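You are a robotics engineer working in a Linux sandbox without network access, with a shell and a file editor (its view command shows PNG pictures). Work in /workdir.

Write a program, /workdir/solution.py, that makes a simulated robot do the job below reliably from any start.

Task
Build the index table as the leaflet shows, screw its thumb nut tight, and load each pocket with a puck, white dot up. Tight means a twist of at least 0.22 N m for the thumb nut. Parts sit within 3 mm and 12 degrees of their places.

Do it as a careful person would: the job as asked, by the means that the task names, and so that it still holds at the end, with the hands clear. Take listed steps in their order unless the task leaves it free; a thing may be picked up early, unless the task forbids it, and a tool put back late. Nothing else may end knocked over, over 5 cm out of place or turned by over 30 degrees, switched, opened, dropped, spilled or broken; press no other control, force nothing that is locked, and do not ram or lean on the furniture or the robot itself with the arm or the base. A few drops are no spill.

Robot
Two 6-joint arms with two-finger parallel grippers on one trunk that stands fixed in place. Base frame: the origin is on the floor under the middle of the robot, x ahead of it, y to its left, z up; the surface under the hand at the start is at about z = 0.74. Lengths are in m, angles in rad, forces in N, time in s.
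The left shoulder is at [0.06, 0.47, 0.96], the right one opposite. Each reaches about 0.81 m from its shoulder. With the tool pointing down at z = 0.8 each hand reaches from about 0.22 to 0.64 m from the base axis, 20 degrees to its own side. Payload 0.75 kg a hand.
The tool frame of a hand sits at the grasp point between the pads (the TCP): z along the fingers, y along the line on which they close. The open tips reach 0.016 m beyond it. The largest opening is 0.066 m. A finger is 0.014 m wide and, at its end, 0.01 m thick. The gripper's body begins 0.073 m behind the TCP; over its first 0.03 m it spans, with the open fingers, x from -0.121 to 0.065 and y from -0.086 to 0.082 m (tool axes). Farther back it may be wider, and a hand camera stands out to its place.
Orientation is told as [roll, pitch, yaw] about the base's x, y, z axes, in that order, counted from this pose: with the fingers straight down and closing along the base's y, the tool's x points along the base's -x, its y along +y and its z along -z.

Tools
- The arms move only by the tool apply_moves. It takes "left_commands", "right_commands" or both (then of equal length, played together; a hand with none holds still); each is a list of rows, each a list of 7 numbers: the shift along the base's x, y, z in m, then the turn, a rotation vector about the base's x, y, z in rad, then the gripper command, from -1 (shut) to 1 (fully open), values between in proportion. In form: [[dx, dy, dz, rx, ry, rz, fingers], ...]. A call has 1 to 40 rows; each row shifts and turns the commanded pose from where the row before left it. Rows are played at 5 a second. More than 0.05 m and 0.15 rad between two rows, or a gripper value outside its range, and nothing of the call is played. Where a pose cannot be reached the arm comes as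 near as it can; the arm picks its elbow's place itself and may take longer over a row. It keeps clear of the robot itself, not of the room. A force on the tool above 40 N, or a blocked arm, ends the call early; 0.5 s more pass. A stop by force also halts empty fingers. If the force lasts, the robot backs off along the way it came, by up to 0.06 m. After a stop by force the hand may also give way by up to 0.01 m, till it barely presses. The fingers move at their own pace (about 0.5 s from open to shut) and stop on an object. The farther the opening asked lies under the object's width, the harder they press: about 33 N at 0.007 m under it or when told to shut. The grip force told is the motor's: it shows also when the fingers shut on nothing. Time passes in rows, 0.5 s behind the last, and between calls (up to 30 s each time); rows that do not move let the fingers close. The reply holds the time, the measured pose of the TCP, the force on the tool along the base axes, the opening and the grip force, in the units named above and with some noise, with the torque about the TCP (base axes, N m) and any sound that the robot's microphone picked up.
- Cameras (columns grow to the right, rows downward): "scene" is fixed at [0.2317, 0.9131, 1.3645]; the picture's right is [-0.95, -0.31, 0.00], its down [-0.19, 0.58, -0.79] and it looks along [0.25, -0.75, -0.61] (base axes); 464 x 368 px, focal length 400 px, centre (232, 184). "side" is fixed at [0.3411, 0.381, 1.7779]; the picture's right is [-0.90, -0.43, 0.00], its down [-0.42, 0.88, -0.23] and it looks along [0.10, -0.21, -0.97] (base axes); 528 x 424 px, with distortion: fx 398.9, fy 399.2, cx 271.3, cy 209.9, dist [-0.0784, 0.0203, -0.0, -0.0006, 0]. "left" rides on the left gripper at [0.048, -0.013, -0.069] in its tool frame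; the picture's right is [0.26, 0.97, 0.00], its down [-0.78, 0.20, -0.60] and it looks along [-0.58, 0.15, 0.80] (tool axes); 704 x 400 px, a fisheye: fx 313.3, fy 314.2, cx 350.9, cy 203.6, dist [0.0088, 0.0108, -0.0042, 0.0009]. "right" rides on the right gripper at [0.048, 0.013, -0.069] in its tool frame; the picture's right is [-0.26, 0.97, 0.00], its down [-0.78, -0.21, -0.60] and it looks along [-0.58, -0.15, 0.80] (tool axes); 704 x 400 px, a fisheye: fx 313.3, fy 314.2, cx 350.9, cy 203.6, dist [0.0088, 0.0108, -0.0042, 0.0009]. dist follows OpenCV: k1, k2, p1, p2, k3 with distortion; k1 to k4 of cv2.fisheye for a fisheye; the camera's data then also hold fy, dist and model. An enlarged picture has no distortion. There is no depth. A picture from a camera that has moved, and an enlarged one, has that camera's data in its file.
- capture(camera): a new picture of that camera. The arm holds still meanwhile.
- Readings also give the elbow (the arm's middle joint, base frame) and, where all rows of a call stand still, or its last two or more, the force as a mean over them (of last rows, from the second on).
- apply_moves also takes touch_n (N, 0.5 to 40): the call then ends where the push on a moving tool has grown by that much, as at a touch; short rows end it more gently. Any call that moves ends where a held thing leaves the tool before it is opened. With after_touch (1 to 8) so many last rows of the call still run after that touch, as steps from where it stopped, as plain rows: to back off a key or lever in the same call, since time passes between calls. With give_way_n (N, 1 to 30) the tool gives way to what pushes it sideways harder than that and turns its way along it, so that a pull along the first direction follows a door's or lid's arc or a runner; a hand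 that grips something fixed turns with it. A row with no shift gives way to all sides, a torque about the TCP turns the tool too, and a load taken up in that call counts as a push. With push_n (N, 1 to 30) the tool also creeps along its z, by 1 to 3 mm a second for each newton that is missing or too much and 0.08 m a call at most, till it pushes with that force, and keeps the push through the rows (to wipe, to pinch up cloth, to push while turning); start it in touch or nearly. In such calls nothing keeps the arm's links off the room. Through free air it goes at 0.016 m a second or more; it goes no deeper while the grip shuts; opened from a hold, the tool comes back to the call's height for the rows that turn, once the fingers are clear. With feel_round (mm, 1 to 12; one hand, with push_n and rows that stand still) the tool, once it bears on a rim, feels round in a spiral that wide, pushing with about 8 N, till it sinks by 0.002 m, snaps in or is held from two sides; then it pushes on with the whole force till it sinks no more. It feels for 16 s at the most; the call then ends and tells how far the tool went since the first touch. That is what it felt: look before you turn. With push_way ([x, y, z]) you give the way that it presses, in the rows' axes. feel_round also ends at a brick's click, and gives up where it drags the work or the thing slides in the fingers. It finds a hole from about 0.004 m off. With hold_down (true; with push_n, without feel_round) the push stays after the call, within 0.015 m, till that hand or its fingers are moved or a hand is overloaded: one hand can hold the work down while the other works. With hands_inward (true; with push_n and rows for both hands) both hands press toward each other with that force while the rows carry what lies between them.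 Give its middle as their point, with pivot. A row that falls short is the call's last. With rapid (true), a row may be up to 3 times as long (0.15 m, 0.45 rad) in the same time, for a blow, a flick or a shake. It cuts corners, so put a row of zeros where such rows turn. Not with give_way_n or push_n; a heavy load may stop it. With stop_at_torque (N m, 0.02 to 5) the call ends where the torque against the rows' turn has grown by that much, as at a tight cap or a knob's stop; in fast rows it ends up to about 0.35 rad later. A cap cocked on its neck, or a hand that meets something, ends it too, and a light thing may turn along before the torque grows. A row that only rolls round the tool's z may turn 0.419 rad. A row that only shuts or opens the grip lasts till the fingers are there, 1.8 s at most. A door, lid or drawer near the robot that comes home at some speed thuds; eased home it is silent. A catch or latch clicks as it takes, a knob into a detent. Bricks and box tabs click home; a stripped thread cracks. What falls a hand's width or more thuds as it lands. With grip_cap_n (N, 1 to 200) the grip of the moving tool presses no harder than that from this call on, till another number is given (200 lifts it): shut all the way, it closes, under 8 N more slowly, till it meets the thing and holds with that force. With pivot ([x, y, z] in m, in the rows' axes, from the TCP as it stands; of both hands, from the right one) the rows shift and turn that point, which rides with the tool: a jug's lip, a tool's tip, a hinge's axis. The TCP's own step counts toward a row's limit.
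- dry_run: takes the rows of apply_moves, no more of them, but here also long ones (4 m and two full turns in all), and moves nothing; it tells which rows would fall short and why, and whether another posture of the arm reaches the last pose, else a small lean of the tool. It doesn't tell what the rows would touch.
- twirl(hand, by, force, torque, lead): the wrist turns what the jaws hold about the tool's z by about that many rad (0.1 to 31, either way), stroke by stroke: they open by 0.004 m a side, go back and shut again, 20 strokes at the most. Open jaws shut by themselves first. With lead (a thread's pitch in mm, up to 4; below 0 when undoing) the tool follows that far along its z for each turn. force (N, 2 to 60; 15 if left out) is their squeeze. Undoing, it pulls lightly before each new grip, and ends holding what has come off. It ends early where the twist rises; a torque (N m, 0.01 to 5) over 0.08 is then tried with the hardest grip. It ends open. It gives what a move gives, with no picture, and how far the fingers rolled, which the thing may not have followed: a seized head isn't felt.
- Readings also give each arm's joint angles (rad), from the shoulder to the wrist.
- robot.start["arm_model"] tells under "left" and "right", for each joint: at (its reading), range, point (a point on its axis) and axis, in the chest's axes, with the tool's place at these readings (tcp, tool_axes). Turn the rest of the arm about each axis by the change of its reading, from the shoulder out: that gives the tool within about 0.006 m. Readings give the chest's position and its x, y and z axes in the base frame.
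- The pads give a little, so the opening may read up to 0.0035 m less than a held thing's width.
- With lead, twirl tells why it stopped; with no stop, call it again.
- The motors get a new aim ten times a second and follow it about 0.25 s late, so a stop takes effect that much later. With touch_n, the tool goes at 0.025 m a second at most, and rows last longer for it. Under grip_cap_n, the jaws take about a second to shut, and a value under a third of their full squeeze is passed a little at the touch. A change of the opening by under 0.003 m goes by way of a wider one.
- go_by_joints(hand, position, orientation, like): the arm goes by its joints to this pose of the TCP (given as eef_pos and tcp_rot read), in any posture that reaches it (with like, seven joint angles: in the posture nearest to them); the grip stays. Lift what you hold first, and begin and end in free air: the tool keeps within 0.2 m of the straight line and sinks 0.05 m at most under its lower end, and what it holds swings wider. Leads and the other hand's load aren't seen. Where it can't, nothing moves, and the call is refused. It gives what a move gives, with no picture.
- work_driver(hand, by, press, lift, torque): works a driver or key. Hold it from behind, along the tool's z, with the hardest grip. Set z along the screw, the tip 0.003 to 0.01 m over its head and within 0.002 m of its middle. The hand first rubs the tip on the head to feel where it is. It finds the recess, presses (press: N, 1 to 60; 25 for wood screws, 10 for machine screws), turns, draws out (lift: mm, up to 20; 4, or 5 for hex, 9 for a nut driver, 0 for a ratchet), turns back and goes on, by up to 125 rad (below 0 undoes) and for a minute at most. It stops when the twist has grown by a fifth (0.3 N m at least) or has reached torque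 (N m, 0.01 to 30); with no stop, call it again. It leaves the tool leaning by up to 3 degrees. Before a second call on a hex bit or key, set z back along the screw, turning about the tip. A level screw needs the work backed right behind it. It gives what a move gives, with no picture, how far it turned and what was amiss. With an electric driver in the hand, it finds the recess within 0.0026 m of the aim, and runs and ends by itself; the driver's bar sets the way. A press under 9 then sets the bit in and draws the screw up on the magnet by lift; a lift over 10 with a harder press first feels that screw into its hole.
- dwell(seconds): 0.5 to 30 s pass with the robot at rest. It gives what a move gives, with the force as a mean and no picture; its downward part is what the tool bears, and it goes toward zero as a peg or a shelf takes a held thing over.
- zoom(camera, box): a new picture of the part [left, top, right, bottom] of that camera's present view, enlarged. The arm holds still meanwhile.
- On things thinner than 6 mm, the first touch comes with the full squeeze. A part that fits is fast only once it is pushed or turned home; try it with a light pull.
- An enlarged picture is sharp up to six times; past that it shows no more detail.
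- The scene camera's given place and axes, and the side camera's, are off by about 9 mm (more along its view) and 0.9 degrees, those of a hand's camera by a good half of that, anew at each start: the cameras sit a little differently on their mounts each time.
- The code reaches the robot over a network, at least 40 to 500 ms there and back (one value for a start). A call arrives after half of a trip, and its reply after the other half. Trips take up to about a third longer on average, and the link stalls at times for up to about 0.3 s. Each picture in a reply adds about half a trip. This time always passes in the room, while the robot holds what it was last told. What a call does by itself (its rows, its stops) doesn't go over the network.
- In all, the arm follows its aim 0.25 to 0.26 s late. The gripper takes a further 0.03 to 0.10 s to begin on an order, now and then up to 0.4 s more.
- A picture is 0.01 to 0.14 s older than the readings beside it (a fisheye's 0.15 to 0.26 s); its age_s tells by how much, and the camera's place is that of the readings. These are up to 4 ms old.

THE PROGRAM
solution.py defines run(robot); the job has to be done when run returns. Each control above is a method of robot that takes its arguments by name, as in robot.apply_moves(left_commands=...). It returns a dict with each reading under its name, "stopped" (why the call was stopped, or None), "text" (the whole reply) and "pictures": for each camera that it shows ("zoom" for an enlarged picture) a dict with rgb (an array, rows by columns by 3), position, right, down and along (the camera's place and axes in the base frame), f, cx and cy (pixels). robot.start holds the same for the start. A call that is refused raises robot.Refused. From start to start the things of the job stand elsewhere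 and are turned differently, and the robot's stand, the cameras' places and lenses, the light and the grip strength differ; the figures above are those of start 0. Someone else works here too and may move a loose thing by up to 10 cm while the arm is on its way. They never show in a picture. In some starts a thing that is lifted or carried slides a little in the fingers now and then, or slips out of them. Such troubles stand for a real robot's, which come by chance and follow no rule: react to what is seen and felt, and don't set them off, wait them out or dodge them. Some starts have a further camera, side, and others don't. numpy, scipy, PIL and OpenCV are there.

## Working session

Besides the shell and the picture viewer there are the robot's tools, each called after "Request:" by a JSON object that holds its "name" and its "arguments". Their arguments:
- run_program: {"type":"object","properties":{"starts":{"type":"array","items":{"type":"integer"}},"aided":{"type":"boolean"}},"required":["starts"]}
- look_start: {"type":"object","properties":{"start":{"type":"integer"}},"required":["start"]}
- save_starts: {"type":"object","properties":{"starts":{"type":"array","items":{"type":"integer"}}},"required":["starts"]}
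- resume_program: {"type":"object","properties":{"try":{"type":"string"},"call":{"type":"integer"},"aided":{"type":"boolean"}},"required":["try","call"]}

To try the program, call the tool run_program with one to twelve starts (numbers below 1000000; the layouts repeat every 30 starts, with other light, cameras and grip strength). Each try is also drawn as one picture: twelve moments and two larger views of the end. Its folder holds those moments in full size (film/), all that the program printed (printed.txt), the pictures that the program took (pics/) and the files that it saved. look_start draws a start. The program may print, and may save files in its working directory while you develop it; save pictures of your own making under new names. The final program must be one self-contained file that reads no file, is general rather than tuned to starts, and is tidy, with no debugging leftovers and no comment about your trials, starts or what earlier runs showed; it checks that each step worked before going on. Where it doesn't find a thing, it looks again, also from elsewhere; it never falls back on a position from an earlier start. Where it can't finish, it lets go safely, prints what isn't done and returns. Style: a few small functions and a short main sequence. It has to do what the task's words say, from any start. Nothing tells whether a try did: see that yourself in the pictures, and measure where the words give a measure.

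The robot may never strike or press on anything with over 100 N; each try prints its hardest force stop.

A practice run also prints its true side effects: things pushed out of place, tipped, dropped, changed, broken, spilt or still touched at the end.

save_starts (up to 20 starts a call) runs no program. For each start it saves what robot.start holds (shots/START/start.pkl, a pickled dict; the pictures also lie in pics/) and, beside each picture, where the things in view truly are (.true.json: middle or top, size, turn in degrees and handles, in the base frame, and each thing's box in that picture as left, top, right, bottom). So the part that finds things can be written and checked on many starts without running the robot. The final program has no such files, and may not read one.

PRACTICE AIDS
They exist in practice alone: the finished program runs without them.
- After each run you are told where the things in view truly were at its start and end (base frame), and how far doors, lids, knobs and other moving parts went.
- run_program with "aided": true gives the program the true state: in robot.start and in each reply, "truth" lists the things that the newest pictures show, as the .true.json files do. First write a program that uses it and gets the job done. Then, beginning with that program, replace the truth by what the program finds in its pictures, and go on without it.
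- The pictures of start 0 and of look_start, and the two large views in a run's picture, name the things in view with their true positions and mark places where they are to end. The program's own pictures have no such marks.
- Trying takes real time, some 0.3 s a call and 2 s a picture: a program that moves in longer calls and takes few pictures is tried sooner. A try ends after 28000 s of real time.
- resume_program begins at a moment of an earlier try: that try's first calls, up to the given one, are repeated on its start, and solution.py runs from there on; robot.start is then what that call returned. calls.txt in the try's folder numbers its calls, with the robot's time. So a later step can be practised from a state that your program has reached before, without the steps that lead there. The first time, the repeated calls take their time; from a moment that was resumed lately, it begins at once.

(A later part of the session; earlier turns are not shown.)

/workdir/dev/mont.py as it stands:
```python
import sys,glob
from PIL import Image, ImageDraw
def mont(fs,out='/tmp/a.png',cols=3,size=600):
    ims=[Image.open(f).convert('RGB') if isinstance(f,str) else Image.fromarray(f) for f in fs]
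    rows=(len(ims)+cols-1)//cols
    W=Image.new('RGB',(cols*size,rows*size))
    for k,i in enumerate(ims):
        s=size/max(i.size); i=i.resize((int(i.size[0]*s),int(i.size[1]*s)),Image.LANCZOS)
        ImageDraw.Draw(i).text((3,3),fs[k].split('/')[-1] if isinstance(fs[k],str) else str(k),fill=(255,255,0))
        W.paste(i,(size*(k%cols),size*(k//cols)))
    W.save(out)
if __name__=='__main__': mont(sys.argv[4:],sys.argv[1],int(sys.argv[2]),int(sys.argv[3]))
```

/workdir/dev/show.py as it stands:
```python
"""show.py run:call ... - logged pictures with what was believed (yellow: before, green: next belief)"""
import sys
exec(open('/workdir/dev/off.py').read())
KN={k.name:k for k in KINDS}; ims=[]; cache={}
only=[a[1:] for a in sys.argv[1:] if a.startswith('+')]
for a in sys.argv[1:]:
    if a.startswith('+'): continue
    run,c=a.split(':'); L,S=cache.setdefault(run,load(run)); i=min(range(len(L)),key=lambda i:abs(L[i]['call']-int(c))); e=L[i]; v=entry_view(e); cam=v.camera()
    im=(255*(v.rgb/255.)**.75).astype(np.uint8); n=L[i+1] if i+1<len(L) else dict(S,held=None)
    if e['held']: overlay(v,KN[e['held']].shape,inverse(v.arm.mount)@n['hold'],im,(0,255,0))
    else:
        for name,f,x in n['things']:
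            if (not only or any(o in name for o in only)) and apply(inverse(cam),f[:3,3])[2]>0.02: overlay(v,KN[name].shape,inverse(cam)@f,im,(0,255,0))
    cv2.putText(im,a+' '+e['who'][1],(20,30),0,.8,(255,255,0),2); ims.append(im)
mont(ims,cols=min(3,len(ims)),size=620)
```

Request:
{"name": "run_program", "arguments": {"starts": [92,93,94,96,97,98,99,100,101,102,103,104]}}

```text
start 92: the program ran to its end; ended at 1601 s after 733 calls; force stops 0; side effects: none; picture: runs/037_start92/film.png
truly, at the start (base frame, m): ball bearing middle [0.547, 0.11, 0.745], turned -72.0 degrees; spindle middle [0.49, -0.307, 0.803], turned -97.0 degrees; geneva cross middle [0.373, -0.251, 0.751], turned -162.0 degrees; drive crank middle [0.287, -0.125, 0.753], turned -116.0 degrees; spacer sleeve middle [0.361, -0.024, 0.748], turned 138.0 degrees; index disc middle [0.447, 0.272, 0.754], turned -136.0 degrees; clamp washer middle [0.58, -0.203, 0.744], turned 172.0 degrees; work puck middle [0.275, 0.313, 0.749], turned -157.0 degrees; work puck middle [0.574, 0.023, 0.749], turned 22.0 degrees; work puck middle [0.322, 0.111, 0.749], turned 152.0 degrees; work puck middle [0.265, 0.174, 0.749], turned 176.0 degrees; thumb nut middle [0.284, 0.043, 0.75], turned 31.0 degrees; peg board middle [0.498, -0.239, 0.754], turned -97.0 degrees
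truly, at the end (base frame, m): ball bearing middle [0.455, 0.015, 0.775], turned 67.0 degrees; spindle middle [0.455, 0.015, 0.812], turned -48.0 degrees; geneva cross middle [0.455, 0.015, 0.796], turned -134.0 degrees; drive crank middle [0.456, -0.044, 0.793], turned -87.0 degrees; spacer sleeve middle [0.455, 0.015, 0.815], turned 104.0 degrees; index disc middle [0.455, 0.015, 0.837], turned -141.0 degrees; clamp washer middle [0.455, 0.015, 0.855], turned -177.0 degrees; work puck middle [0.4, 0.02, 0.837], turned -148.0 degrees; work puck middle [0.46, 0.072, 0.837], turned 40.0 degrees; work puck middle [0.512, 0.01, 0.837], turned -169.0 degrees; work puck middle [0.45, -0.041, 0.837], turned 86.0 degrees; thumb nut middle [0.455, 0.015, 0.869], turned 84.0 degrees; ring binder middle [0.675, 0.57, 0.899], turned -90.0 degrees
the left arm ended its move early: stopped in row 12 (left hand): the held thing left the tool; the commanded pose is now the measured one
the nut has missed its thread

start 93: the program ran to its end; ended at 1356 s after 619 calls; force stops 0; side effects: none; picture: runs/037_start93/film.png
truly, at the start (base frame, m): ball bearing middle [0.626, -0.076, 0.745], turned -171.0 degrees; spindle middle [0.631, -0.186, 0.803], turned -54.0 degrees; geneva cross middle [0.372, -0.076, 0.751], turned -27.0 degrees; drive crank middle [0.438, -0.248, 0.753], turned 40.0 degrees; spacer sleeve middle [0.617, 0.177, 0.748], turned -24.0 degrees; index disc middle [0.554, 0.494, 0.754], turned 44.0 degrees; clamp washer middle [0.317, 0.09, 0.744], turned -42.0 degrees; work puck middle [0.412, 0.088, 0.749], turned -96.0 degrees; work puck middle [0.361, 0.242, 0.749], turned 122.0 degrees; work puck middle [0.645, 0.272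, 0.749], turned 80.0 degrees; work puck middle [0.302, 0.379, 0.749], turned -163.0 degrees; thumb nut middle [0.278, -0.126, 0.75], turned 132.0 degrees; peg board middle [0.591, -0.131, 0.754], turned -54.0 degrees
truly, at the end (base frame, m): ball bearing middle [0.505, 0.165, 0.775], turned -159.0 degrees; spindle middle [0.505, 0.165, 0.812], turned 41.0 degrees; geneva cross middle [0.505, 0.165, 0.796], turned -45.0 degrees; drive crank middle [0.505, 0.106, 0.793], turned -91.0 degrees; spacer sleeve middle [0.505, 0.165, 0.815], turned -25.0 degrees; index disc middle [0.505, 0.165, 0.837], turned 38.0 degrees; clamp washer middle [0.506, 0.165, 0.855], turned -22.0 degrees; work puck middle [0.56, 0.159, 0.837], turned -118.0 degrees; work puck middle [0.499, 0.108, 0.837], turned 103.0 degrees; work puck middle [0.512, 0.219, 0.837], turned 107.0 degrees; work puck middle [0.45, 0.17, 0.837], turned -173.0 degrees; thumb nut middle [0.505, 0.165, 0.869], turned -79.0 degrees
the left arm ended its move early: stopped in row 7 (left hand): the held thing left the tool; the commanded pose is now the measured one
the drive crank is no longer where it was

start 94: the program ran to its end; ended at 1407 s after 665 calls; force stops 0; side effects: none; picture: runs/037_start94/film.png
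truly, at the start (base frame, m): ball bearing middle [0.432, 0.309, 0.745], turned -44.0 degrees; spindle middle [0.519, -0.059, 0.803], turned -110.0 degrees; geneva cross middle [0.334, 0.204, 0.751], turned -51.0 degrees; drive crank middle [0.3, -0.134, 0.753], turned -159.0 degrees; spacer sleeve middle [0.404, 0.002, 0.748], turned 97.0 degrees; index disc middle [0.534, 0.505, 0.754], turned -169.0 degrees; clamp washer middle [0.492, -0.209, 0.744], turned 145.0 degrees; work puck middle [0.356, 0.416, 0.749], turned -11.0 degrees; work puck middle [0.328, 0.306, 0.749], turned 126.0 degrees; work puck middle [0.274, 0.397, 0.749], turned 116.0 degrees; work puck middle [0.345, 0.097, 0.749], turned -101.0 degrees; thumb nut middle [0.305, -0.023, 0.75], turned 88.0 degrees; peg board middle [0.542, 0.005, 0.754], turned -110.0 degrees
truly, at the end (base frame, m): ball bearing middle [0.455, 0.215, 0.775], turned -23.0 degrees; spindle middle [0.455, 0.215, 0.812], turned 134.0 degrees; geneva cross middle [0.455, 0.215, 0.796], turned -42.0 degrees; drive crank middle [0.456, 0.156, 0.793], turned -87.0 degrees; spacer sleeve middle [0.455, 0.215, 0.815], turned 115.0 degrees; index disc middle [0.455, 0.215, 0.837], turned 131.0 degrees; clamp washer middle [0.455, 0.215, 0.855], turned -161.0 degrees; work puck middle [0.399, 0.219, 0.837], turned -29.0 degrees; work puck middle [0.452, 0.16, 0.837], turned 96.0 degrees; work puck middle [0.459, 0.27, 0.837], turned 67.0 degrees; work puck middle [0.51, 0.212, 0.837], turned -151.0 degrees; thumb nut middle [0.455, 0.215, 0.869], turned -138.0 degrees
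the left arm ended its move early: stopped in row 15 (left hand): the held thing left the tool; the commanded pose is now the measured one
the index disc was not gripped
the nut has missed its thread
the thumb nut does not go down

start 96: the program ran to its end; ended at 1193 s after 610 calls; force stops 0; side effects: none; picture: runs/037_start96/film.png
truly, at the start (base frame, m): ball bearing middle [0.598, 0.287, 0.745], turned 69.0 degrees; spindle middle [0.492, -0.001, 0.803], turned -94.0 degrees; geneva cross middle [0.379, 0.16, 0.751], turned -100.0 degrees; drive crank middle [0.394, -0.01, 0.753], turned -52.0 degrees; spacer sleeve middle [0.263, 0.179, 0.748], turned -127.0 degrees; index disc middle [0.443, 0.626, 0.754], turned 174.0 degrees; clamp washer middle [0.278, 0.01, 0.744], turned -109.0 degrees; work puck middle [0.339, 0.493, 0.749], turned 22.0 degrees; work puck middle [0.464, 0.416, 0.749], turned 6.0 degrees; work puck middle [0.344, 0.316, 0.749], turned 118.0 degrees; work puck middle [0.275, 0.375, 0.749], turned -58.0 degrees; thumb nut middle [0.3, 0.242, 0.75], turned -38.0 degrees; peg board middle [0.497, 0.066, 0.754], turned -94.0 degrees
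truly, at the end (base frame, m): ball bearing middle [0.455, 0.315, 0.775], turned 3.0 degrees; spindle middle [0.455, 0.315, 0.812], turned -50.0 degrees; geneva cross middle [0.455, 0.315, 0.796], turned -46.0 degrees; drive crank middle [0.455, 0.256, 0.793], turned -87.0 degrees; spacer sleeve middle [0.455, 0.315, 0.815], turned -101.0 degrees; index disc middle [0.455, 0.315, 0.837], turned 127.0 degrees; clamp washer middle [0.454, 0.315, 0.855], turned -78.0 degrees; work puck middle [0.4, 0.323, 0.837], turned 3.0 degrees; work puck middle [0.509, 0.307, 0.837], turned 33.0 degrees; work puck middle [0.464, 0.369, 0.837], turned 45.0 degrees; work puck middle [0.447, 0.261, 0.837], turned -98.0 degrees; thumb nut middle [0.455, 0.315, 0.869], turned 110.0 degrees
the ball bearing is no longer where it was

start 97: the program ran to its end; ended at 1389 s after 625 calls; force stops 0; side effects: none; picture: runs/037_start97/film.png
truly, at the start (base frame, m): ball bearing middle [0.55, 0.1, 0.753], turned 162.0 degrees; spindle middle [0.542, -0.213, 0.803], turned -80.0 degrees; geneva cross middle [0.368, -0.282, 0.751], turned 27.0 degrees; drive crank middle [0.659, -0.181, 0.753], turned -14.0 degrees; spacer sleeve middle [0.338, 0.131, 0.748], turned 140.0 degrees; index disc middle [0.522, 0.293, 0.754], turned -152.0 degrees; clamp washer middle [0.43, -0.014, 0.744], turned 117.0 degrees; work puck middle [0.331, 0.346, 0.749], turned -177.0 degrees; work puck middle [0.317, 0.059, 0.749], turned -22.0 degrees; work puck middle [0.315, 0.461, 0.749], turned 3.0 degrees; work puck middle [0.31, -0.04, 0.749], turned -123.0 degrees; thumb nut middle [0.427, -0.097, 0.75], turned -178.0 degrees; peg board middle [0.531, -0.146, 0.754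], turned -80.0 degrees
truly, at the end (base frame, m): ball bearing middle [0.455, 0.115, 0.775], turned 135.0 degrees; spindle middle [0.455, 0.115, 0.812], turned -49.0 degrees; geneva cross middle [0.455, 0.115, 0.796], turned 45.0 degrees; drive crank middle [0.456, 0.056, 0.793], turned -86.0 degrees; spacer sleeve middle [0.454, 0.115, 0.815], turned 147.0 degrees; index disc middle [0.455, 0.115, 0.837], turned -142.0 degrees; clamp washer middle [0.455, 0.115, 0.855], turned 47.0 degrees; work puck middle [0.449, 0.058, 0.837], turned 143.0 degrees; work puck middle [0.461, 0.171, 0.837], turned -115.0 degrees; work puck middle [0.398, 0.122, 0.837], turned -30.0 degrees; work puck middle [0.51, 0.107, 0.837], turned -55.0 degrees; thumb nut middle [0.455, 0.115, 0.869], turned -65.0 degrees

start 98: the program ran to its end; ended at 1359 s after 681 calls; force stops 0; side effects: none; picture: runs/037_start98/film.png
truly, at the start (base frame, m): ball bearing middle [0.628, 0.243, 0.745], turned 143.0 degrees; spindle middle [0.626, -0.184, 0.803], turned -75.0 degrees; geneva cross middle [0.39, 0.039, 0.751], turned -28.0 degrees; drive crank middle [0.573, -0.291, 0.753], turned 143.0 degrees; spacer sleeve middle [0.442, -0.265, 0.748], turned -60.0 degrees; index disc middle [0.534, 0.388, 0.754], turned 83.0 degrees; clamp washer middle [0.689, -0.209, 0.744], turned -178.0 degrees; work puck middle [0.388, 0.315, 0.749], turned -130.0 degrees; work puck middle [0.347, 0.214, 0.749], turned -45.0 degrees; work puck middle [0.361, 0.147, 0.749], turned 67.0 degrees; work puck middle [0.31, 0.308, 0.749], turned 155.0 degrees; thumb nut middle [0.481, 0.033, 0.75], turned 162.0 degrees; peg board middle [0.608, -0.118, 0.754], turned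 -75.0 degrees
truly, at the end (base frame, m): ball bearing middle [0.505, 0.165, 0.775], turned 91.0 degrees; spindle middle [0.505, 0.165, 0.812], turned -48.0 degrees; geneva cross middle [0.505, 0.165, 0.796], turned -44.0 degrees; drive crank middle [0.505, 0.106, 0.793], turned -88.0 degrees; spacer sleeve middle [0.505, 0.165, 0.815], turned -12.0 degrees; index disc middle [0.505, 0.165, 0.837], turned 39.0 degrees; clamp washer middle [0.505, 0.165, 0.855], turned -117.0 degrees; work puck middle [0.511, 0.22, 0.837], turned 178.0 degrees; work puck middle [0.498, 0.111, 0.837], turned -65.0 degrees; work puck middle [0.562, 0.159, 0.837], turned 55.0 degrees; work puck middle [0.449, 0.17, 0.837], turned 154.0 degrees; thumb nut middle [0.505, 0.165, 0.869], turned -47.0 degrees
the drive crank is no longer where it was

start 99: the program ran to its end; ended at 1501 s after 696 calls; force stops 0; side effects: none; picture: runs/037_start99/film.png
truly, at the start (base frame, m): ball bearing middle [0.49, 0.155, 0.75], turned 19.0 degrees; spindle middle [0.607, 0.018, 0.803], turned -56.0 degrees; geneva cross middle [0.41, 0.121, 0.751], turned 103.0 degrees; drive crank middle [0.551, -0.165, 0.753], turned -55.0 degrees; spacer sleeve middle [0.405, 0.27, 0.748], turned 98.0 degrees; index disc middle [0.581, 0.629, 0.754], turned 91.0 degrees; clamp washer middle [0.284, 0.037, 0.744], turned 27.0 degrees; work puck middle [0.337, 0.464, 0.749], turned -98.0 degrees; work puck middle [0.404, 0.395, 0.749], turned -111.0 degrees; work puck middle [0.669, 0.282, 0.749], turned 126.0 degrees; work puck middle [0.383, 0.531, 0.749], turned -118.0 degrees; thumb nut middle [0.404, -0.047, 0.75], turned -86.0 degrees; peg board middle [0.569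, 0.075, 0.754], turned -56.0 degrees
truly, at the end (base frame, m): ball bearing middle [0.505, 0.315, 0.775], turned -1.0 degrees; spindle middle [0.505, 0.315, 0.812], turned -138.0 degrees; geneva cross middle [0.505, 0.315, 0.796], turned 136.0 degrees; drive crank middle [0.505, 0.256, 0.793], turned -86.0 degrees; index disc middle [0.505, 0.315, 0.837], turned 39.0 degrees; clamp washer middle [0.504, 0.315, 0.855], turned 60.0 degrees; work puck middle [0.448, 0.321, 0.837], turned -118.0 degrees; work puck middle [0.499, 0.258, 0.837], turned -41.0 degrees; work puck middle [0.561, 0.309, 0.837], turned 108.0 degrees; work puck middle [0.51, 0.371, 0.837], turned -78.0 degrees; thumb nut middle [0.505, 0.315, 0.869], turned 95.0 degrees

start 100: the program ran to its end; ended at 1244 s after 624 calls; force stops 0; side effects: none; picture: runs/037_start100/film.png
truly, at the start (base frame, m): ball bearing middle [0.515, 0.035, 0.745], turned 169.0 degrees; spindle middle [0.463, -0.205, 0.803], turned -88.0 degrees; geneva cross middle [0.317, 0.088, 0.751], turned 47.0 degrees; drive crank middle [0.321, -0.079, 0.753], turned 75.0 degrees; spacer sleeve middle [0.332, 0.261, 0.748], turned -17.0 degrees; index disc middle [0.473, 0.488, 0.754], turned -94.0 degrees; clamp washer middle [0.584, -0.035, 0.744], turned -55.0 degrees; work puck middle [0.273, 0.313, 0.749], turned 94.0 degrees; work puck middle [0.462, 0.28, 0.749], turned -82.0 degrees; work puck middle [0.442, 0.358, 0.749], turned -159.0 degrees; work puck middle [0.571, 0.286, 0.749], turned -122.0 degrees; thumb nut middle [0.269, 0.184, 0.75], turned 149.0 degrees; peg board middle [0.461, -0.138, 0.754], turned -88.0 degrees; leaflet middle [0.767, 0.224, 0.873],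 turned -93.0 degrees; ring binder middle [0.675, 0.72, 0.899], turned -90.0 degrees
truly, at the end (base frame, m): ball bearing middle [0.455, 0.165, 0.775], turned 178.0 degrees; spindle middle [0.455, 0.165, 0.812], turned -139.0 degrees; geneva cross middle [0.455, 0.165, 0.796], turned 44.0 degrees; drive crank middle [0.455, 0.106, 0.793], turned -86.0 degrees; spacer sleeve middle [0.455, 0.165, 0.815], turned -22.0 degrees; index disc middle [0.455, 0.165, 0.837], turned -143.0 degrees; clamp washer middle [0.455, 0.165, 0.855], turned -36.0 degrees; work puck middle [0.462, 0.22, 0.837], turned 53.0 degrees; work puck middle [0.512, 0.157, 0.837], turned -134.0 degrees; work puck middle [0.398, 0.173, 0.837], turned -177.0 degrees; work puck middle [0.449, 0.109, 0.837], turned 118.0 degrees; thumb nut middle [0.455, 0.165, 0.869], turned -6.0 degrees
the geneva cross was not gripped
the clamp washer was not gripped

start 101: the program ran to its end; ended at 1144 s after 615 calls; force stops 0; side effects: none; picture: runs/037_start101/film.png
truly, at the start (base frame, m): ball bearing middle [0.491, 0.111, 0.757], turned -55.0 degrees; spindle middle [0.495, -0.07, 0.803], turned -92.0 degrees; geneva cross middle [0.397, 0.032, 0.751], turned -84.0 degrees; drive crank middle [0.6, 0.087, 0.753], turned -91.0 degrees; spacer sleeve middle [0.245, -0.095, 0.748], turned 106.0 degrees; index disc middle [0.501, 0.549, 0.754], turned -163.0 degrees; clamp washer middle [0.565, -0.082, 0.744], turned -167.0 degrees; work puck middle [0.488, 0.374, 0.749], turned 145.0 degrees; work puck middle [0.609, 0.26, 0.749], turned 30.0 degrees; work puck middle [0.32, 0.166, 0.749], turned 25.0 degrees; work puck middle [0.307, 0.255, 0.749], turned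 -4.0 degrees; thumb nut middle [0.368, -0.068, 0.75], turned 116.0 degrees; peg board middle [0.497, -0.003, 0.754], turned -92.0 degrees
truly, at the end (base frame, m): ball bearing middle [0.455, 0.215, 0.775], turned -58.0 degrees; spindle middle [0.455, 0.215, 0.812], turned -136.0 degrees; geneva cross middle [0.455, 0.215, 0.796], turned -42.0 degrees; drive crank middle [0.456, 0.156, 0.793], turned -87.0 degrees; spacer sleeve middle [0.454, 0.215, 0.815], turned 34.0 degrees; index disc middle [0.455, 0.215, 0.837], turned 131.0 degrees; clamp washer middle [0.454, 0.215, 0.855], turned -106.0 degrees; work puck middle [0.509, 0.211, 0.837], turned -174.0 degrees; work puck middle [0.458, 0.27, 0.837], turned 129.0 degrees; work puck middle [0.45, 0.161, 0.837], turned -62.0 degrees; work puck middle [0.399, 0.218, 0.837], turned -12.0 degrees; thumb nut middle [0.455, 0.215, 0.869], turned -170.0 degrees

start 102: the program ran to its end; ended at 1363 s after 681 calls; force stops 0; side effects: none; picture: runs/037_start102/film.png
truly, at the start (base frame, m): ball bearing middle [0.603, 0.079, 0.745], turned -76.0 degrees; spindle middle [0.497, -0.113, 0.803], turned -96.0 degrees; geneva cross middle [0.376, 0.016, 0.751], turned -175.0 degrees; drive crank middle [0.376, -0.087, 0.753], turned -133.0 degrees; spacer sleeve middle [0.292, -0.082, 0.748], turned 157.0 degrees; index disc middle [0.384, 0.542, 0.754], turned 5.0 degrees; clamp washer middle [0.356, -0.19, 0.744], turned 17.0 degrees; work puck middle [0.27, 0.203, 0.749], turned 163.0 degrees; work puck middle [0.324, 0.41, 0.749], turned 17.0 degrees; work puck middle [0.349, 0.135, 0.749], turned 79.0 degrees; work puck middle [0.455, 0.389, 0.749], turned 74.0 degrees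; thumb nut middle [0.604, -0.043, 0.75], turned -167.0 degrees; peg board middle [0.505, -0.045, 0.754], turned -96.0 degrees; leaflet middle [0.763, 0.154, 0.873], turned -89.0 degrees
truly, at the end (base frame, m): ball bearing middle [0.455, 0.215, 0.775], turned 37.0 degrees; spindle middle [0.455, 0.215, 0.812], turned -49.0 degrees; geneva cross middle [0.455, 0.215, 0.796], turned -135.0 degrees; drive crank middle [0.455, 0.156, 0.793], turned -88.0 degrees; spacer sleeve middle [0.455, 0.215, 0.815], turned -167.0 degrees; index disc middle [0.455, 0.215, 0.837], turned -52.0 degrees; clamp washer middle [0.455, 0.215, 0.855], turned 68.0 degrees; work puck middle [0.448, 0.16, 0.837], turned 123.0 degrees; work puck middle [0.46, 0.27, 0.837], turned -53.0 degrees; work puck middle [0.509, 0.208, 0.837], turned 49.0 degrees; work puck middle [0.399, 0.221, 0.837], turned 106.0 degrees; thumb nut middle [0.455, 0.215, 0.869], turned 38.0 degrees
the left arm ended its move early: stopped in row 7 (left hand): the held thing left the tool; the commanded pose is now the measured one
the left arm ended its move early: stopped in row 9 (left hand): the held thing left the tool; the commanded pose is now the measured one
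the clamp washer is no longer where it was

start 103: the program ran to its end; ended at 1358 s after 670 calls; force stops 0; side effects: none; picture: runs/037_start103/film.png
truly, at the start (base frame, m): ball bearing middle [0.277, 0.062, 0.745], turned 55.0 degrees; spindle middle [0.548, -0.15, 0.803], turned -91.0 degrees; geneva cross middle [0.407, 0.0, 0.751], turned 114.0 degrees; drive crank middle [0.369, -0.162, 0.753], turned -52.0 degrees; spacer sleeve middle [0.286, -0.139, 0.748], turned -114.0 degrees; index disc middle [0.432, 0.433, 0.754], turned -64.0 degrees; clamp washer middle [0.388, 0.144, 0.756], turned 112.0 degrees; work puck middle [0.355, 0.24, 0.749], turned -146.0 degrees; work puck middle [0.263, 0.229, 0.749], turned 149.0 degrees; work puck middle [0.278, 0.503, 0.749], turned -162.0 degrees; work puck middle [0.297, -0.007, 0.749], turned 143.0 degrees; thumb nut middle [0.57, 0.085, 0.75], turned -80.0 degrees; peg board middle [0.55, -0.082, 0.754], turned -91.0 degrees
truly, at the end (base frame, m): ball bearing middle [0.455, 0.165, 0.775], turned 45.0 degrees; spindle middle [0.455, 0.165, 0.812], turned -135.0 degrees; geneva cross middle [0.455, 0.165, 0.796], turned 138.0 degrees; drive crank middle [0.456, 0.106, 0.793], turned -87.0 degrees; spacer sleeve middle [0.455, 0.165, 0.815], turned 107.0 degrees; index disc middle [0.455, 0.165, 0.837], turned -139.0 degrees; clamp washer middle [0.455, 0.165, 0.855], turned 64.0 degrees; work puck middle [0.51, 0.163, 0.837], turned 117.0 degrees; work puck middle [0.399, 0.169, 0.837], turned 113.0 degrees; work puck middle [0.46, 0.222, 0.837], turned 107.0 degrees; work puck middle [0.452, 0.11, 0.837], turned 146.0 degrees; thumb nut middle [0.455, 0.165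, 0.869], turned -89.0 degrees

start 104: the program ran to its end; ended at 1367 s after 707 calls; force stops 0; side effects: none; picture: runs/037_start104/film.png
truly, at the start (base frame, m): ball bearing middle [0.408, 0.183, 0.745], turned -149.0 degrees; spindle middle [0.631, -0.06, 0.803], turned -93.0 degrees; geneva cross middle [0.466, -0.043, 0.751], turned -90.0 degrees; drive crank middle [0.658, -0.155, 0.753], turned -74.0 degrees; spacer sleeve middle [0.504, 0.091, 0.748], turned -15.0 degrees; index disc middle [0.548, 0.477, 0.754], turned -62.0 degrees; clamp washer middle [0.581, -0.082, 0.748], turned -35.0 degrees; work puck middle [0.362, 0.471, 0.749], turned 178.0 degrees; work puck middle [0.353, 0.406, 0.749], turned -8.0 degrees; work puck middle [0.628, 0.22, 0.749], turned -74.0 degrees; work puck middle [0.325, 0.194, 0.749], turned -89.0 degrees; thumb nut middle [0.328, 0.128, 0.75], turned 61.0 degrees; peg board middle [0.635, 0.008, 0.754], turned -93.0 degrees
truly, at the end (base frame, m): ball bearing middle [0.505, 0.215, 0.775], turned 149.0 degrees; spindle middle [0.505, 0.215, 0.812], turned -50.0 degrees; geneva cross middle [0.505, 0.215, 0.796], turned -46.0 degrees; drive crank middle [0.505, 0.156, 0.793], turned -88.0 degrees; spacer sleeve middle [0.505, 0.216, 0.815], turned 30.0 degrees; index disc middle [0.505, 0.215, 0.837], turned -143.0 degrees; clamp washer middle [0.505, 0.215, 0.855], turned 19.0 degrees; work puck middle [0.511, 0.27, 0.837], turned 98.0 degrees; work puck middle [0.45, 0.222, 0.837], turned -27.0 degrees; work puck middle [0.498, 0.159, 0.837], turned -110.0 degrees; work puck middle [0.559, 0.207, 0.837], turned -90.0 degrees; thumb nut middle [0.505, 0.215, 0.869], turned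 -127.0 degrees
```

```bash
cd /workdir; cp -r src dev/backup/src_037; cp solution.py dev/backup/solution_037.py; grep -h " thread " runs/03[3-6]*/notes.txt | grep -v missed | awk '{gsub(/[\[\]]/,"");printf "%.1f:%.1f ",$3,sqrt($4*$4+$5*$5)}'; echo; ls runs/037_start92 | head; head -5 runs/037_start92/calls.txt | cut -c1-200; ls runs/037_start92/pics | head -5; python3 dev/show.py 036_start76:353 036_start76:364 036_start76:397
```

```text
2.3:1.5 2.1:0.9 4.1:0.6 5.7:1.7 5.7:0.6 3.7:0.9 5.6:1.0 5.7:0.7 5.7:3.6 5.2:0.9 5.7:1.6 5.7:1.2 2.3:3.2 1.6:2.6 1.2:1.7 5.6:0.4 5.7:0.7 5.7:1.2 5.7:1.2 2.0:1.1 1.6:1.6 5.7:1.2 3.5:0.4 5.7:0.7 5.7:1.3 5.7:0.2 2.3:0.7 5.7:0.6 2.0:2.2 2.3:1.0 2.1:0.7 4.1:1.3 5.7:2.0 5.7:0.7 3.8:1.0 5.6:0.5 5.7:2.8 5.2:1.0 5.7:1.3 5.7:0.7 2.4:2.5 5.7:0.4 5.6:2.4 5.7:1.3 5.7:1.6 5.7:1.1 5.7:1.2 2.0:3.6 1.5:1.3 1.6:1.3 5.7:1.0 3.5:1.4 2.3:1.7 
calls.txt
film
film.png
pics
printed.txt
solution.py
1 4.1 s apply_moves
2 6.9 s apply_moves
3 7.1 s zoom
4 10.0 s apply_moves
5 10.2 s capture
000_left.json
000_left.png
000_right.json
000_right.png
000_scene.json
```

View /tmp/a.png

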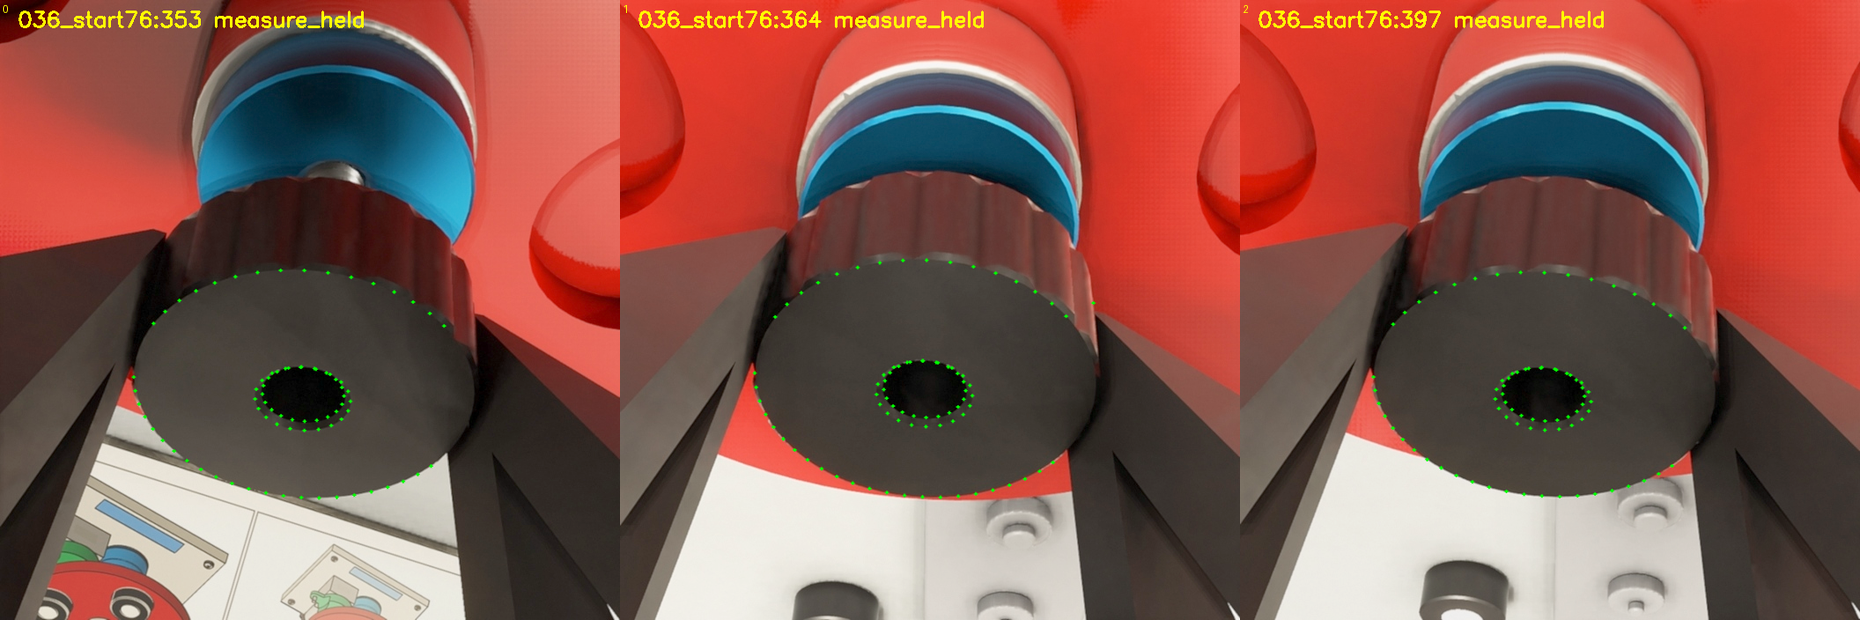

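```bash
cd /workdir; grep -l "missed its thread" runs/03*/notes.txt; for f in $(grep -l "missed its thread" runs/03[3-5]*/notes.txt); do echo $f; grep -B5 -A5 "missed its thread" $f | cut -c1-130; done; ls runs/037_start94/pics | grep png | wc -l; ls runs/037_start94/pics | grep png | sed -n 100,140p | tr '\n' ' '
```

```text
runs/033_start41/notes.txt
runs/033_start65/notes.txt
runs/035_start69/notes.txt
runs/036_start76/notes.txt
runs/033_start41/notes.txt
[416]   lined up [-0.4 0.1 0.0 -6.0 1.6 -1.3] -1.7
[417]   dip 0.0065 [-0.7 1.0 -0.3 10.8 5.4 1.7] [2.40 -2.00 3.30]
[418]   sink 1.5 [-0.6 0.8 0.8 5.9 4.9 2.7] [5.40 -4.90 4.00]
[424] held thumb nut [0.87 0.87 0.87 0.87] [-0.8 0.5 -0.0 13.1 62.1 -0.0] gap 0.0347
[424] thread 5.7 [-2.9 2.2 0.2 -29.4 -31.2 589.8]
the nut has missed its thread
[430] held thumb nut [0.80 0.80 0.80 0.80] [0.7 0.5 -0.2 11.0 -40.1 0.0] gap 0.0347
[431]   sink 1.5 [0.5 0.1 -1.9 8.3 24.9 14.6] [-3.20 5.60 2.80]
[436] measure thumb nut 0.55 [-0.6 -2.9 -0.6 -0.5 -1.4 -0.0]
[436] plan thumb nut left cost 0.36 0.36 lean 0.0 [0.4578 0.2116 0.8668]
[440] measure thumb nut 0.67 [0.2 0.2 -0.1 29.7 -2.9 7.3]
runs/033_start65/notes.txt
[640]   lined up [0.3 0.4 0.0 1.8 -4.2 -1.9] 0.4
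[641]   dip 0.0065 [-1.9 0.9 -0.5 -0.2 8.8 2.6] [-0.80 0.50 0.00]
[642]   sink 1.5 [-2.3 0.2 -0.6 0.5 6.9 -1.5] [-8.00 8.40 -3.60]
[646] held thumb nut [0.85 0.85 0.85 0.85] [-0.3 0.4 0.1 -1.2 9.9 -0.0] gap 0.0339
[646] thread 2.3000000000000003 [-3.2 0.4 -0.8 54.7 6.6 -2300.7]
the nut has missed its thread
[649] held thumb nut [0.82 0.82 0.82 0.82] [0.6 0.5 -0.4 0.5 -9.6 -0.0] gap 0.0339
[650]   sink 1.5 [4.1 -5.8 0.0 5.7 -10.1 -6.6] [-0.10 1.80 6.70]
[654] measure thumb nut 0.77 [9.1 -9.9 0.5 9.3 -1.8 -0.5]
[654] plan thumb nut left cost 3.01 3.01 lean 0.2 [0.5018 0.0640 0.8668]
[657] measure thumb nut 0.78 [-0.2 0.1 -0.1 9.7 -2.6 0.0]
--
[668]   lined up [-0.4 0.4 0.0 -0.1 5.9 2.0] -0.9
[669]   dip 0.0065 [0.3 0.8 -0.9 4.5 -9.3 -1.0] [5.80 -5.20 3.30]
[670]   sink 1.5 [-2.3 0.5 -0.6 5.7 3.6 1.9] [-7.80 8.60 -4.00]
[674] held thumb nut [0.81 0.81 0.81 0.81] [-0.2 0.4 0.0 -1.8 7.4 0.0] gap 0.034
[674] thread 1.6 [-2.2 1.3 -0.8 24.3 -10.9 -1590.2]
the nut has missed its thread
[677] held thumb nut [0.80 0.80 0.80 0.80] [0.1 0.5 -0.1 -0.5 -4.6 -0.0] gap 0.034
[678]   sink 1.5 [0.5 -0.5 -0.0 6.0 -3.5 6.8] [-1.60 3.10 4.80]
[682] measure thumb nut 0.77 [3.4 -3.4 0.5 9.4 -1.2 -0.0]
[682] plan thumb nut left cost 4.36 4.36 lean 0.3 [0.5018 0.0640 0.8668]
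[685] measure thumb nut 0.75 [0.2 0.6 -0.0 3.7 -0.5 -0.0]
runs/035_start69/notes.txt
[440]   lined up [0.0 0.4 0.0 10.1 5.9 2.3] -0.3
[441]   dip 0.0065 [-1.5 0.4 -1.1 -4.8 0.8 -0.9] [-2.40 2.00 -0.30]
[442]   sink 1.5 [-1.1 0.1 0.0 -1.0 4.2 -1.5] [0.00 0.60 -0.10]
[448] held thumb nut [0.87 0.87 0.87 0.87] [-0.6 0.2 -0.1 -3.7 47.2 0.0] gap 0.0347
[448] thread 5.7 [-2.6 1.0 -0.8 -15.0 -32.7 580.2]
the nut has missed its thread
[454] held thumb nut [0.80 0.80 0.80 0.80] [0.2 0.2 -0.2 -6.7 -11.6 -0.0] gap 0.0344
[455]   sink 1.5 [-2.2 1.3 -0.6 20.7 9.5 3.5] [-4.10 7.20 4.80]
[460] measure thumb nut 0.53 [-2.7 2.6 0.8 1.6 -3.7 0.0]
[460] plan thumb nut left cost 0.37 0.37 lean 0.0 [0.5037 0.3129 0.8668]
[463] measure thumb nut 0.72 [0.2 -0.5 -0.9 3.8 6.0 0.1]
164
311_zoom.png 313_zoom.png 315_left.png 316_zoom.png 319_zoom.png 330_zoom.png 333_zoom.png 334_zoom.png 342_zoom.png 351_zoom.png 355_zoom.png 362_zoom.png 364_zoom.png 369_zoom.png 374_zoom.png 380_zoom.png 381_zoom.png 384_zoom.png 400_zoom.png 403_zoom.png 411_zoom.png 416_zoom.png 425_zoom.png 426_zoom.png 432_zoom.png 439_zoom.png 441_zoom.png 448_zoom.png 452_zoom.png 453_zoom.png 456_zoom.png 464_zoom.png 465_zoom.png 469_zoom.png 480_zoom.png 481_zoom.png 484_zoom.png 485_zoom.png 489_zoom.png 490_zoom.png 605_zoom.png 
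```

```bash
cd /workdir; cat dev/off.py; grep -c " thread " runs/0[23]*/notes.txt | grep -v ":0" | cut -d/ -f2 | cut -c1-3 | sort | uniq -c; grep -n "thumb nut" runs/0[23]*/notes.txt | grep -v -E "\] (measure|held|plan|pick|room|inspect|==)" | cut -c1-160 | head -30
```

```text
"""offline helpers on top of the sources"""
import sys, glob, pickle, os, time
sys.path.insert(0,'/workdir/dev')
note=print
for f in sorted(glob.glob('/workdir/src/[a-z]_*.py')): exec(compile(open(f).read(),f,'exec'))
from mont import mont
np.set_printoptions(precision=4,suppress=True,linewidth=170)
def overlay(view,shape,frame_cam,im=None,col=(255,255,0),masked=True):
    im=view.rgb.copy() if im is None else im
    _,px,n=view.outline(shape,frame_cam,masked)
    for u in px: cv2.circle(im,tuple((u*16).astype(int)),24,col,-1,cv2.LINE_AA,4)
    return im
class FakeArm:
    def __init__(s,side):
        g=1 if side=='left' else -1; s.side=side; s.sign=g
        s.shoulder=np.array([.06,.47*g,.96]); s.offsets=np.zeros(6); s.gap=.066
        s.given_mount=pose([.0477,-.0122*g,-.0698],Rotation.from_matrix([[.2562*g,-.7765,-.5755],[.9666,.206*g,.1525*g],[-.001,-.5955,.8034]]).as_matrix()); s.mount=s.given_mount.copy()
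def entry_view(e,arm=None,**k):
    if arm is None: arm=FakeArm(e['side']); arm.offsets,arm.mount=e['offsets'],e['mount']
    arm.gap=e['gap']; v=View(arm,dict(e['lens'],rgb=cv2.imdecode(e['png'],1)),**k); v.tag=e['tag']; v.call=e['call']; v.who=e['who']; return v
def load(run):
    d=sorted(glob.glob(f'/workdir/runs/{run}*'))[-1]; return pickle.load(open(d+'/log.pkl','rb'))
      1 024
      4 025
      7 027
     12 033
     12 034
     12 035
     12 036
runs/023_start6/notes.txt:12:the thumb nut is not seen where it was put
runs/023_start6/notes.txt:19:<run_path>.Trouble: the thumb nut is not seen where it was put
runs/025_start0/notes.txt:213:NOT DONE no clamp washer was found ['clamp washer', 'thumb nut', 'work puck', 'work puck', 'work puck', 'work puck']
runs/025_start3/notes.txt:45:NOT DONE a place cannot be looked at ['ball bearing', 'spindle', 'drive crank', 'geneva cross', 'spacer sleeve', 'index disc', 'cla
runs/025_start5/notes.txt:69:NOT DONE there is no grip for the ball bearing ['ball bearing', 'spindle', 'drive crank', 'geneva cross', 'spacer sleeve', 'index d
runs/027_start14/notes.txt:235:NOT DONE the spindle is not fitted ['spindle', 'drive crank', 'geneva cross', 'spacer sleeve', 'index disc', 'clamp washer', 'thu
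runs/027_start19/notes.txt:280:NOT DONE the spindle is not fitted ['spindle', 'drive crank', 'geneva cross', 'spacer sleeve', 'index disc', 'clamp washer', 'thu
runs/027_start35/notes.txt:246:NOT DONE the geneva cross is not fitted ['geneva cross', 'spacer sleeve', 'index disc', 'clamp washer', 'thumb nut', 'work puck',
```

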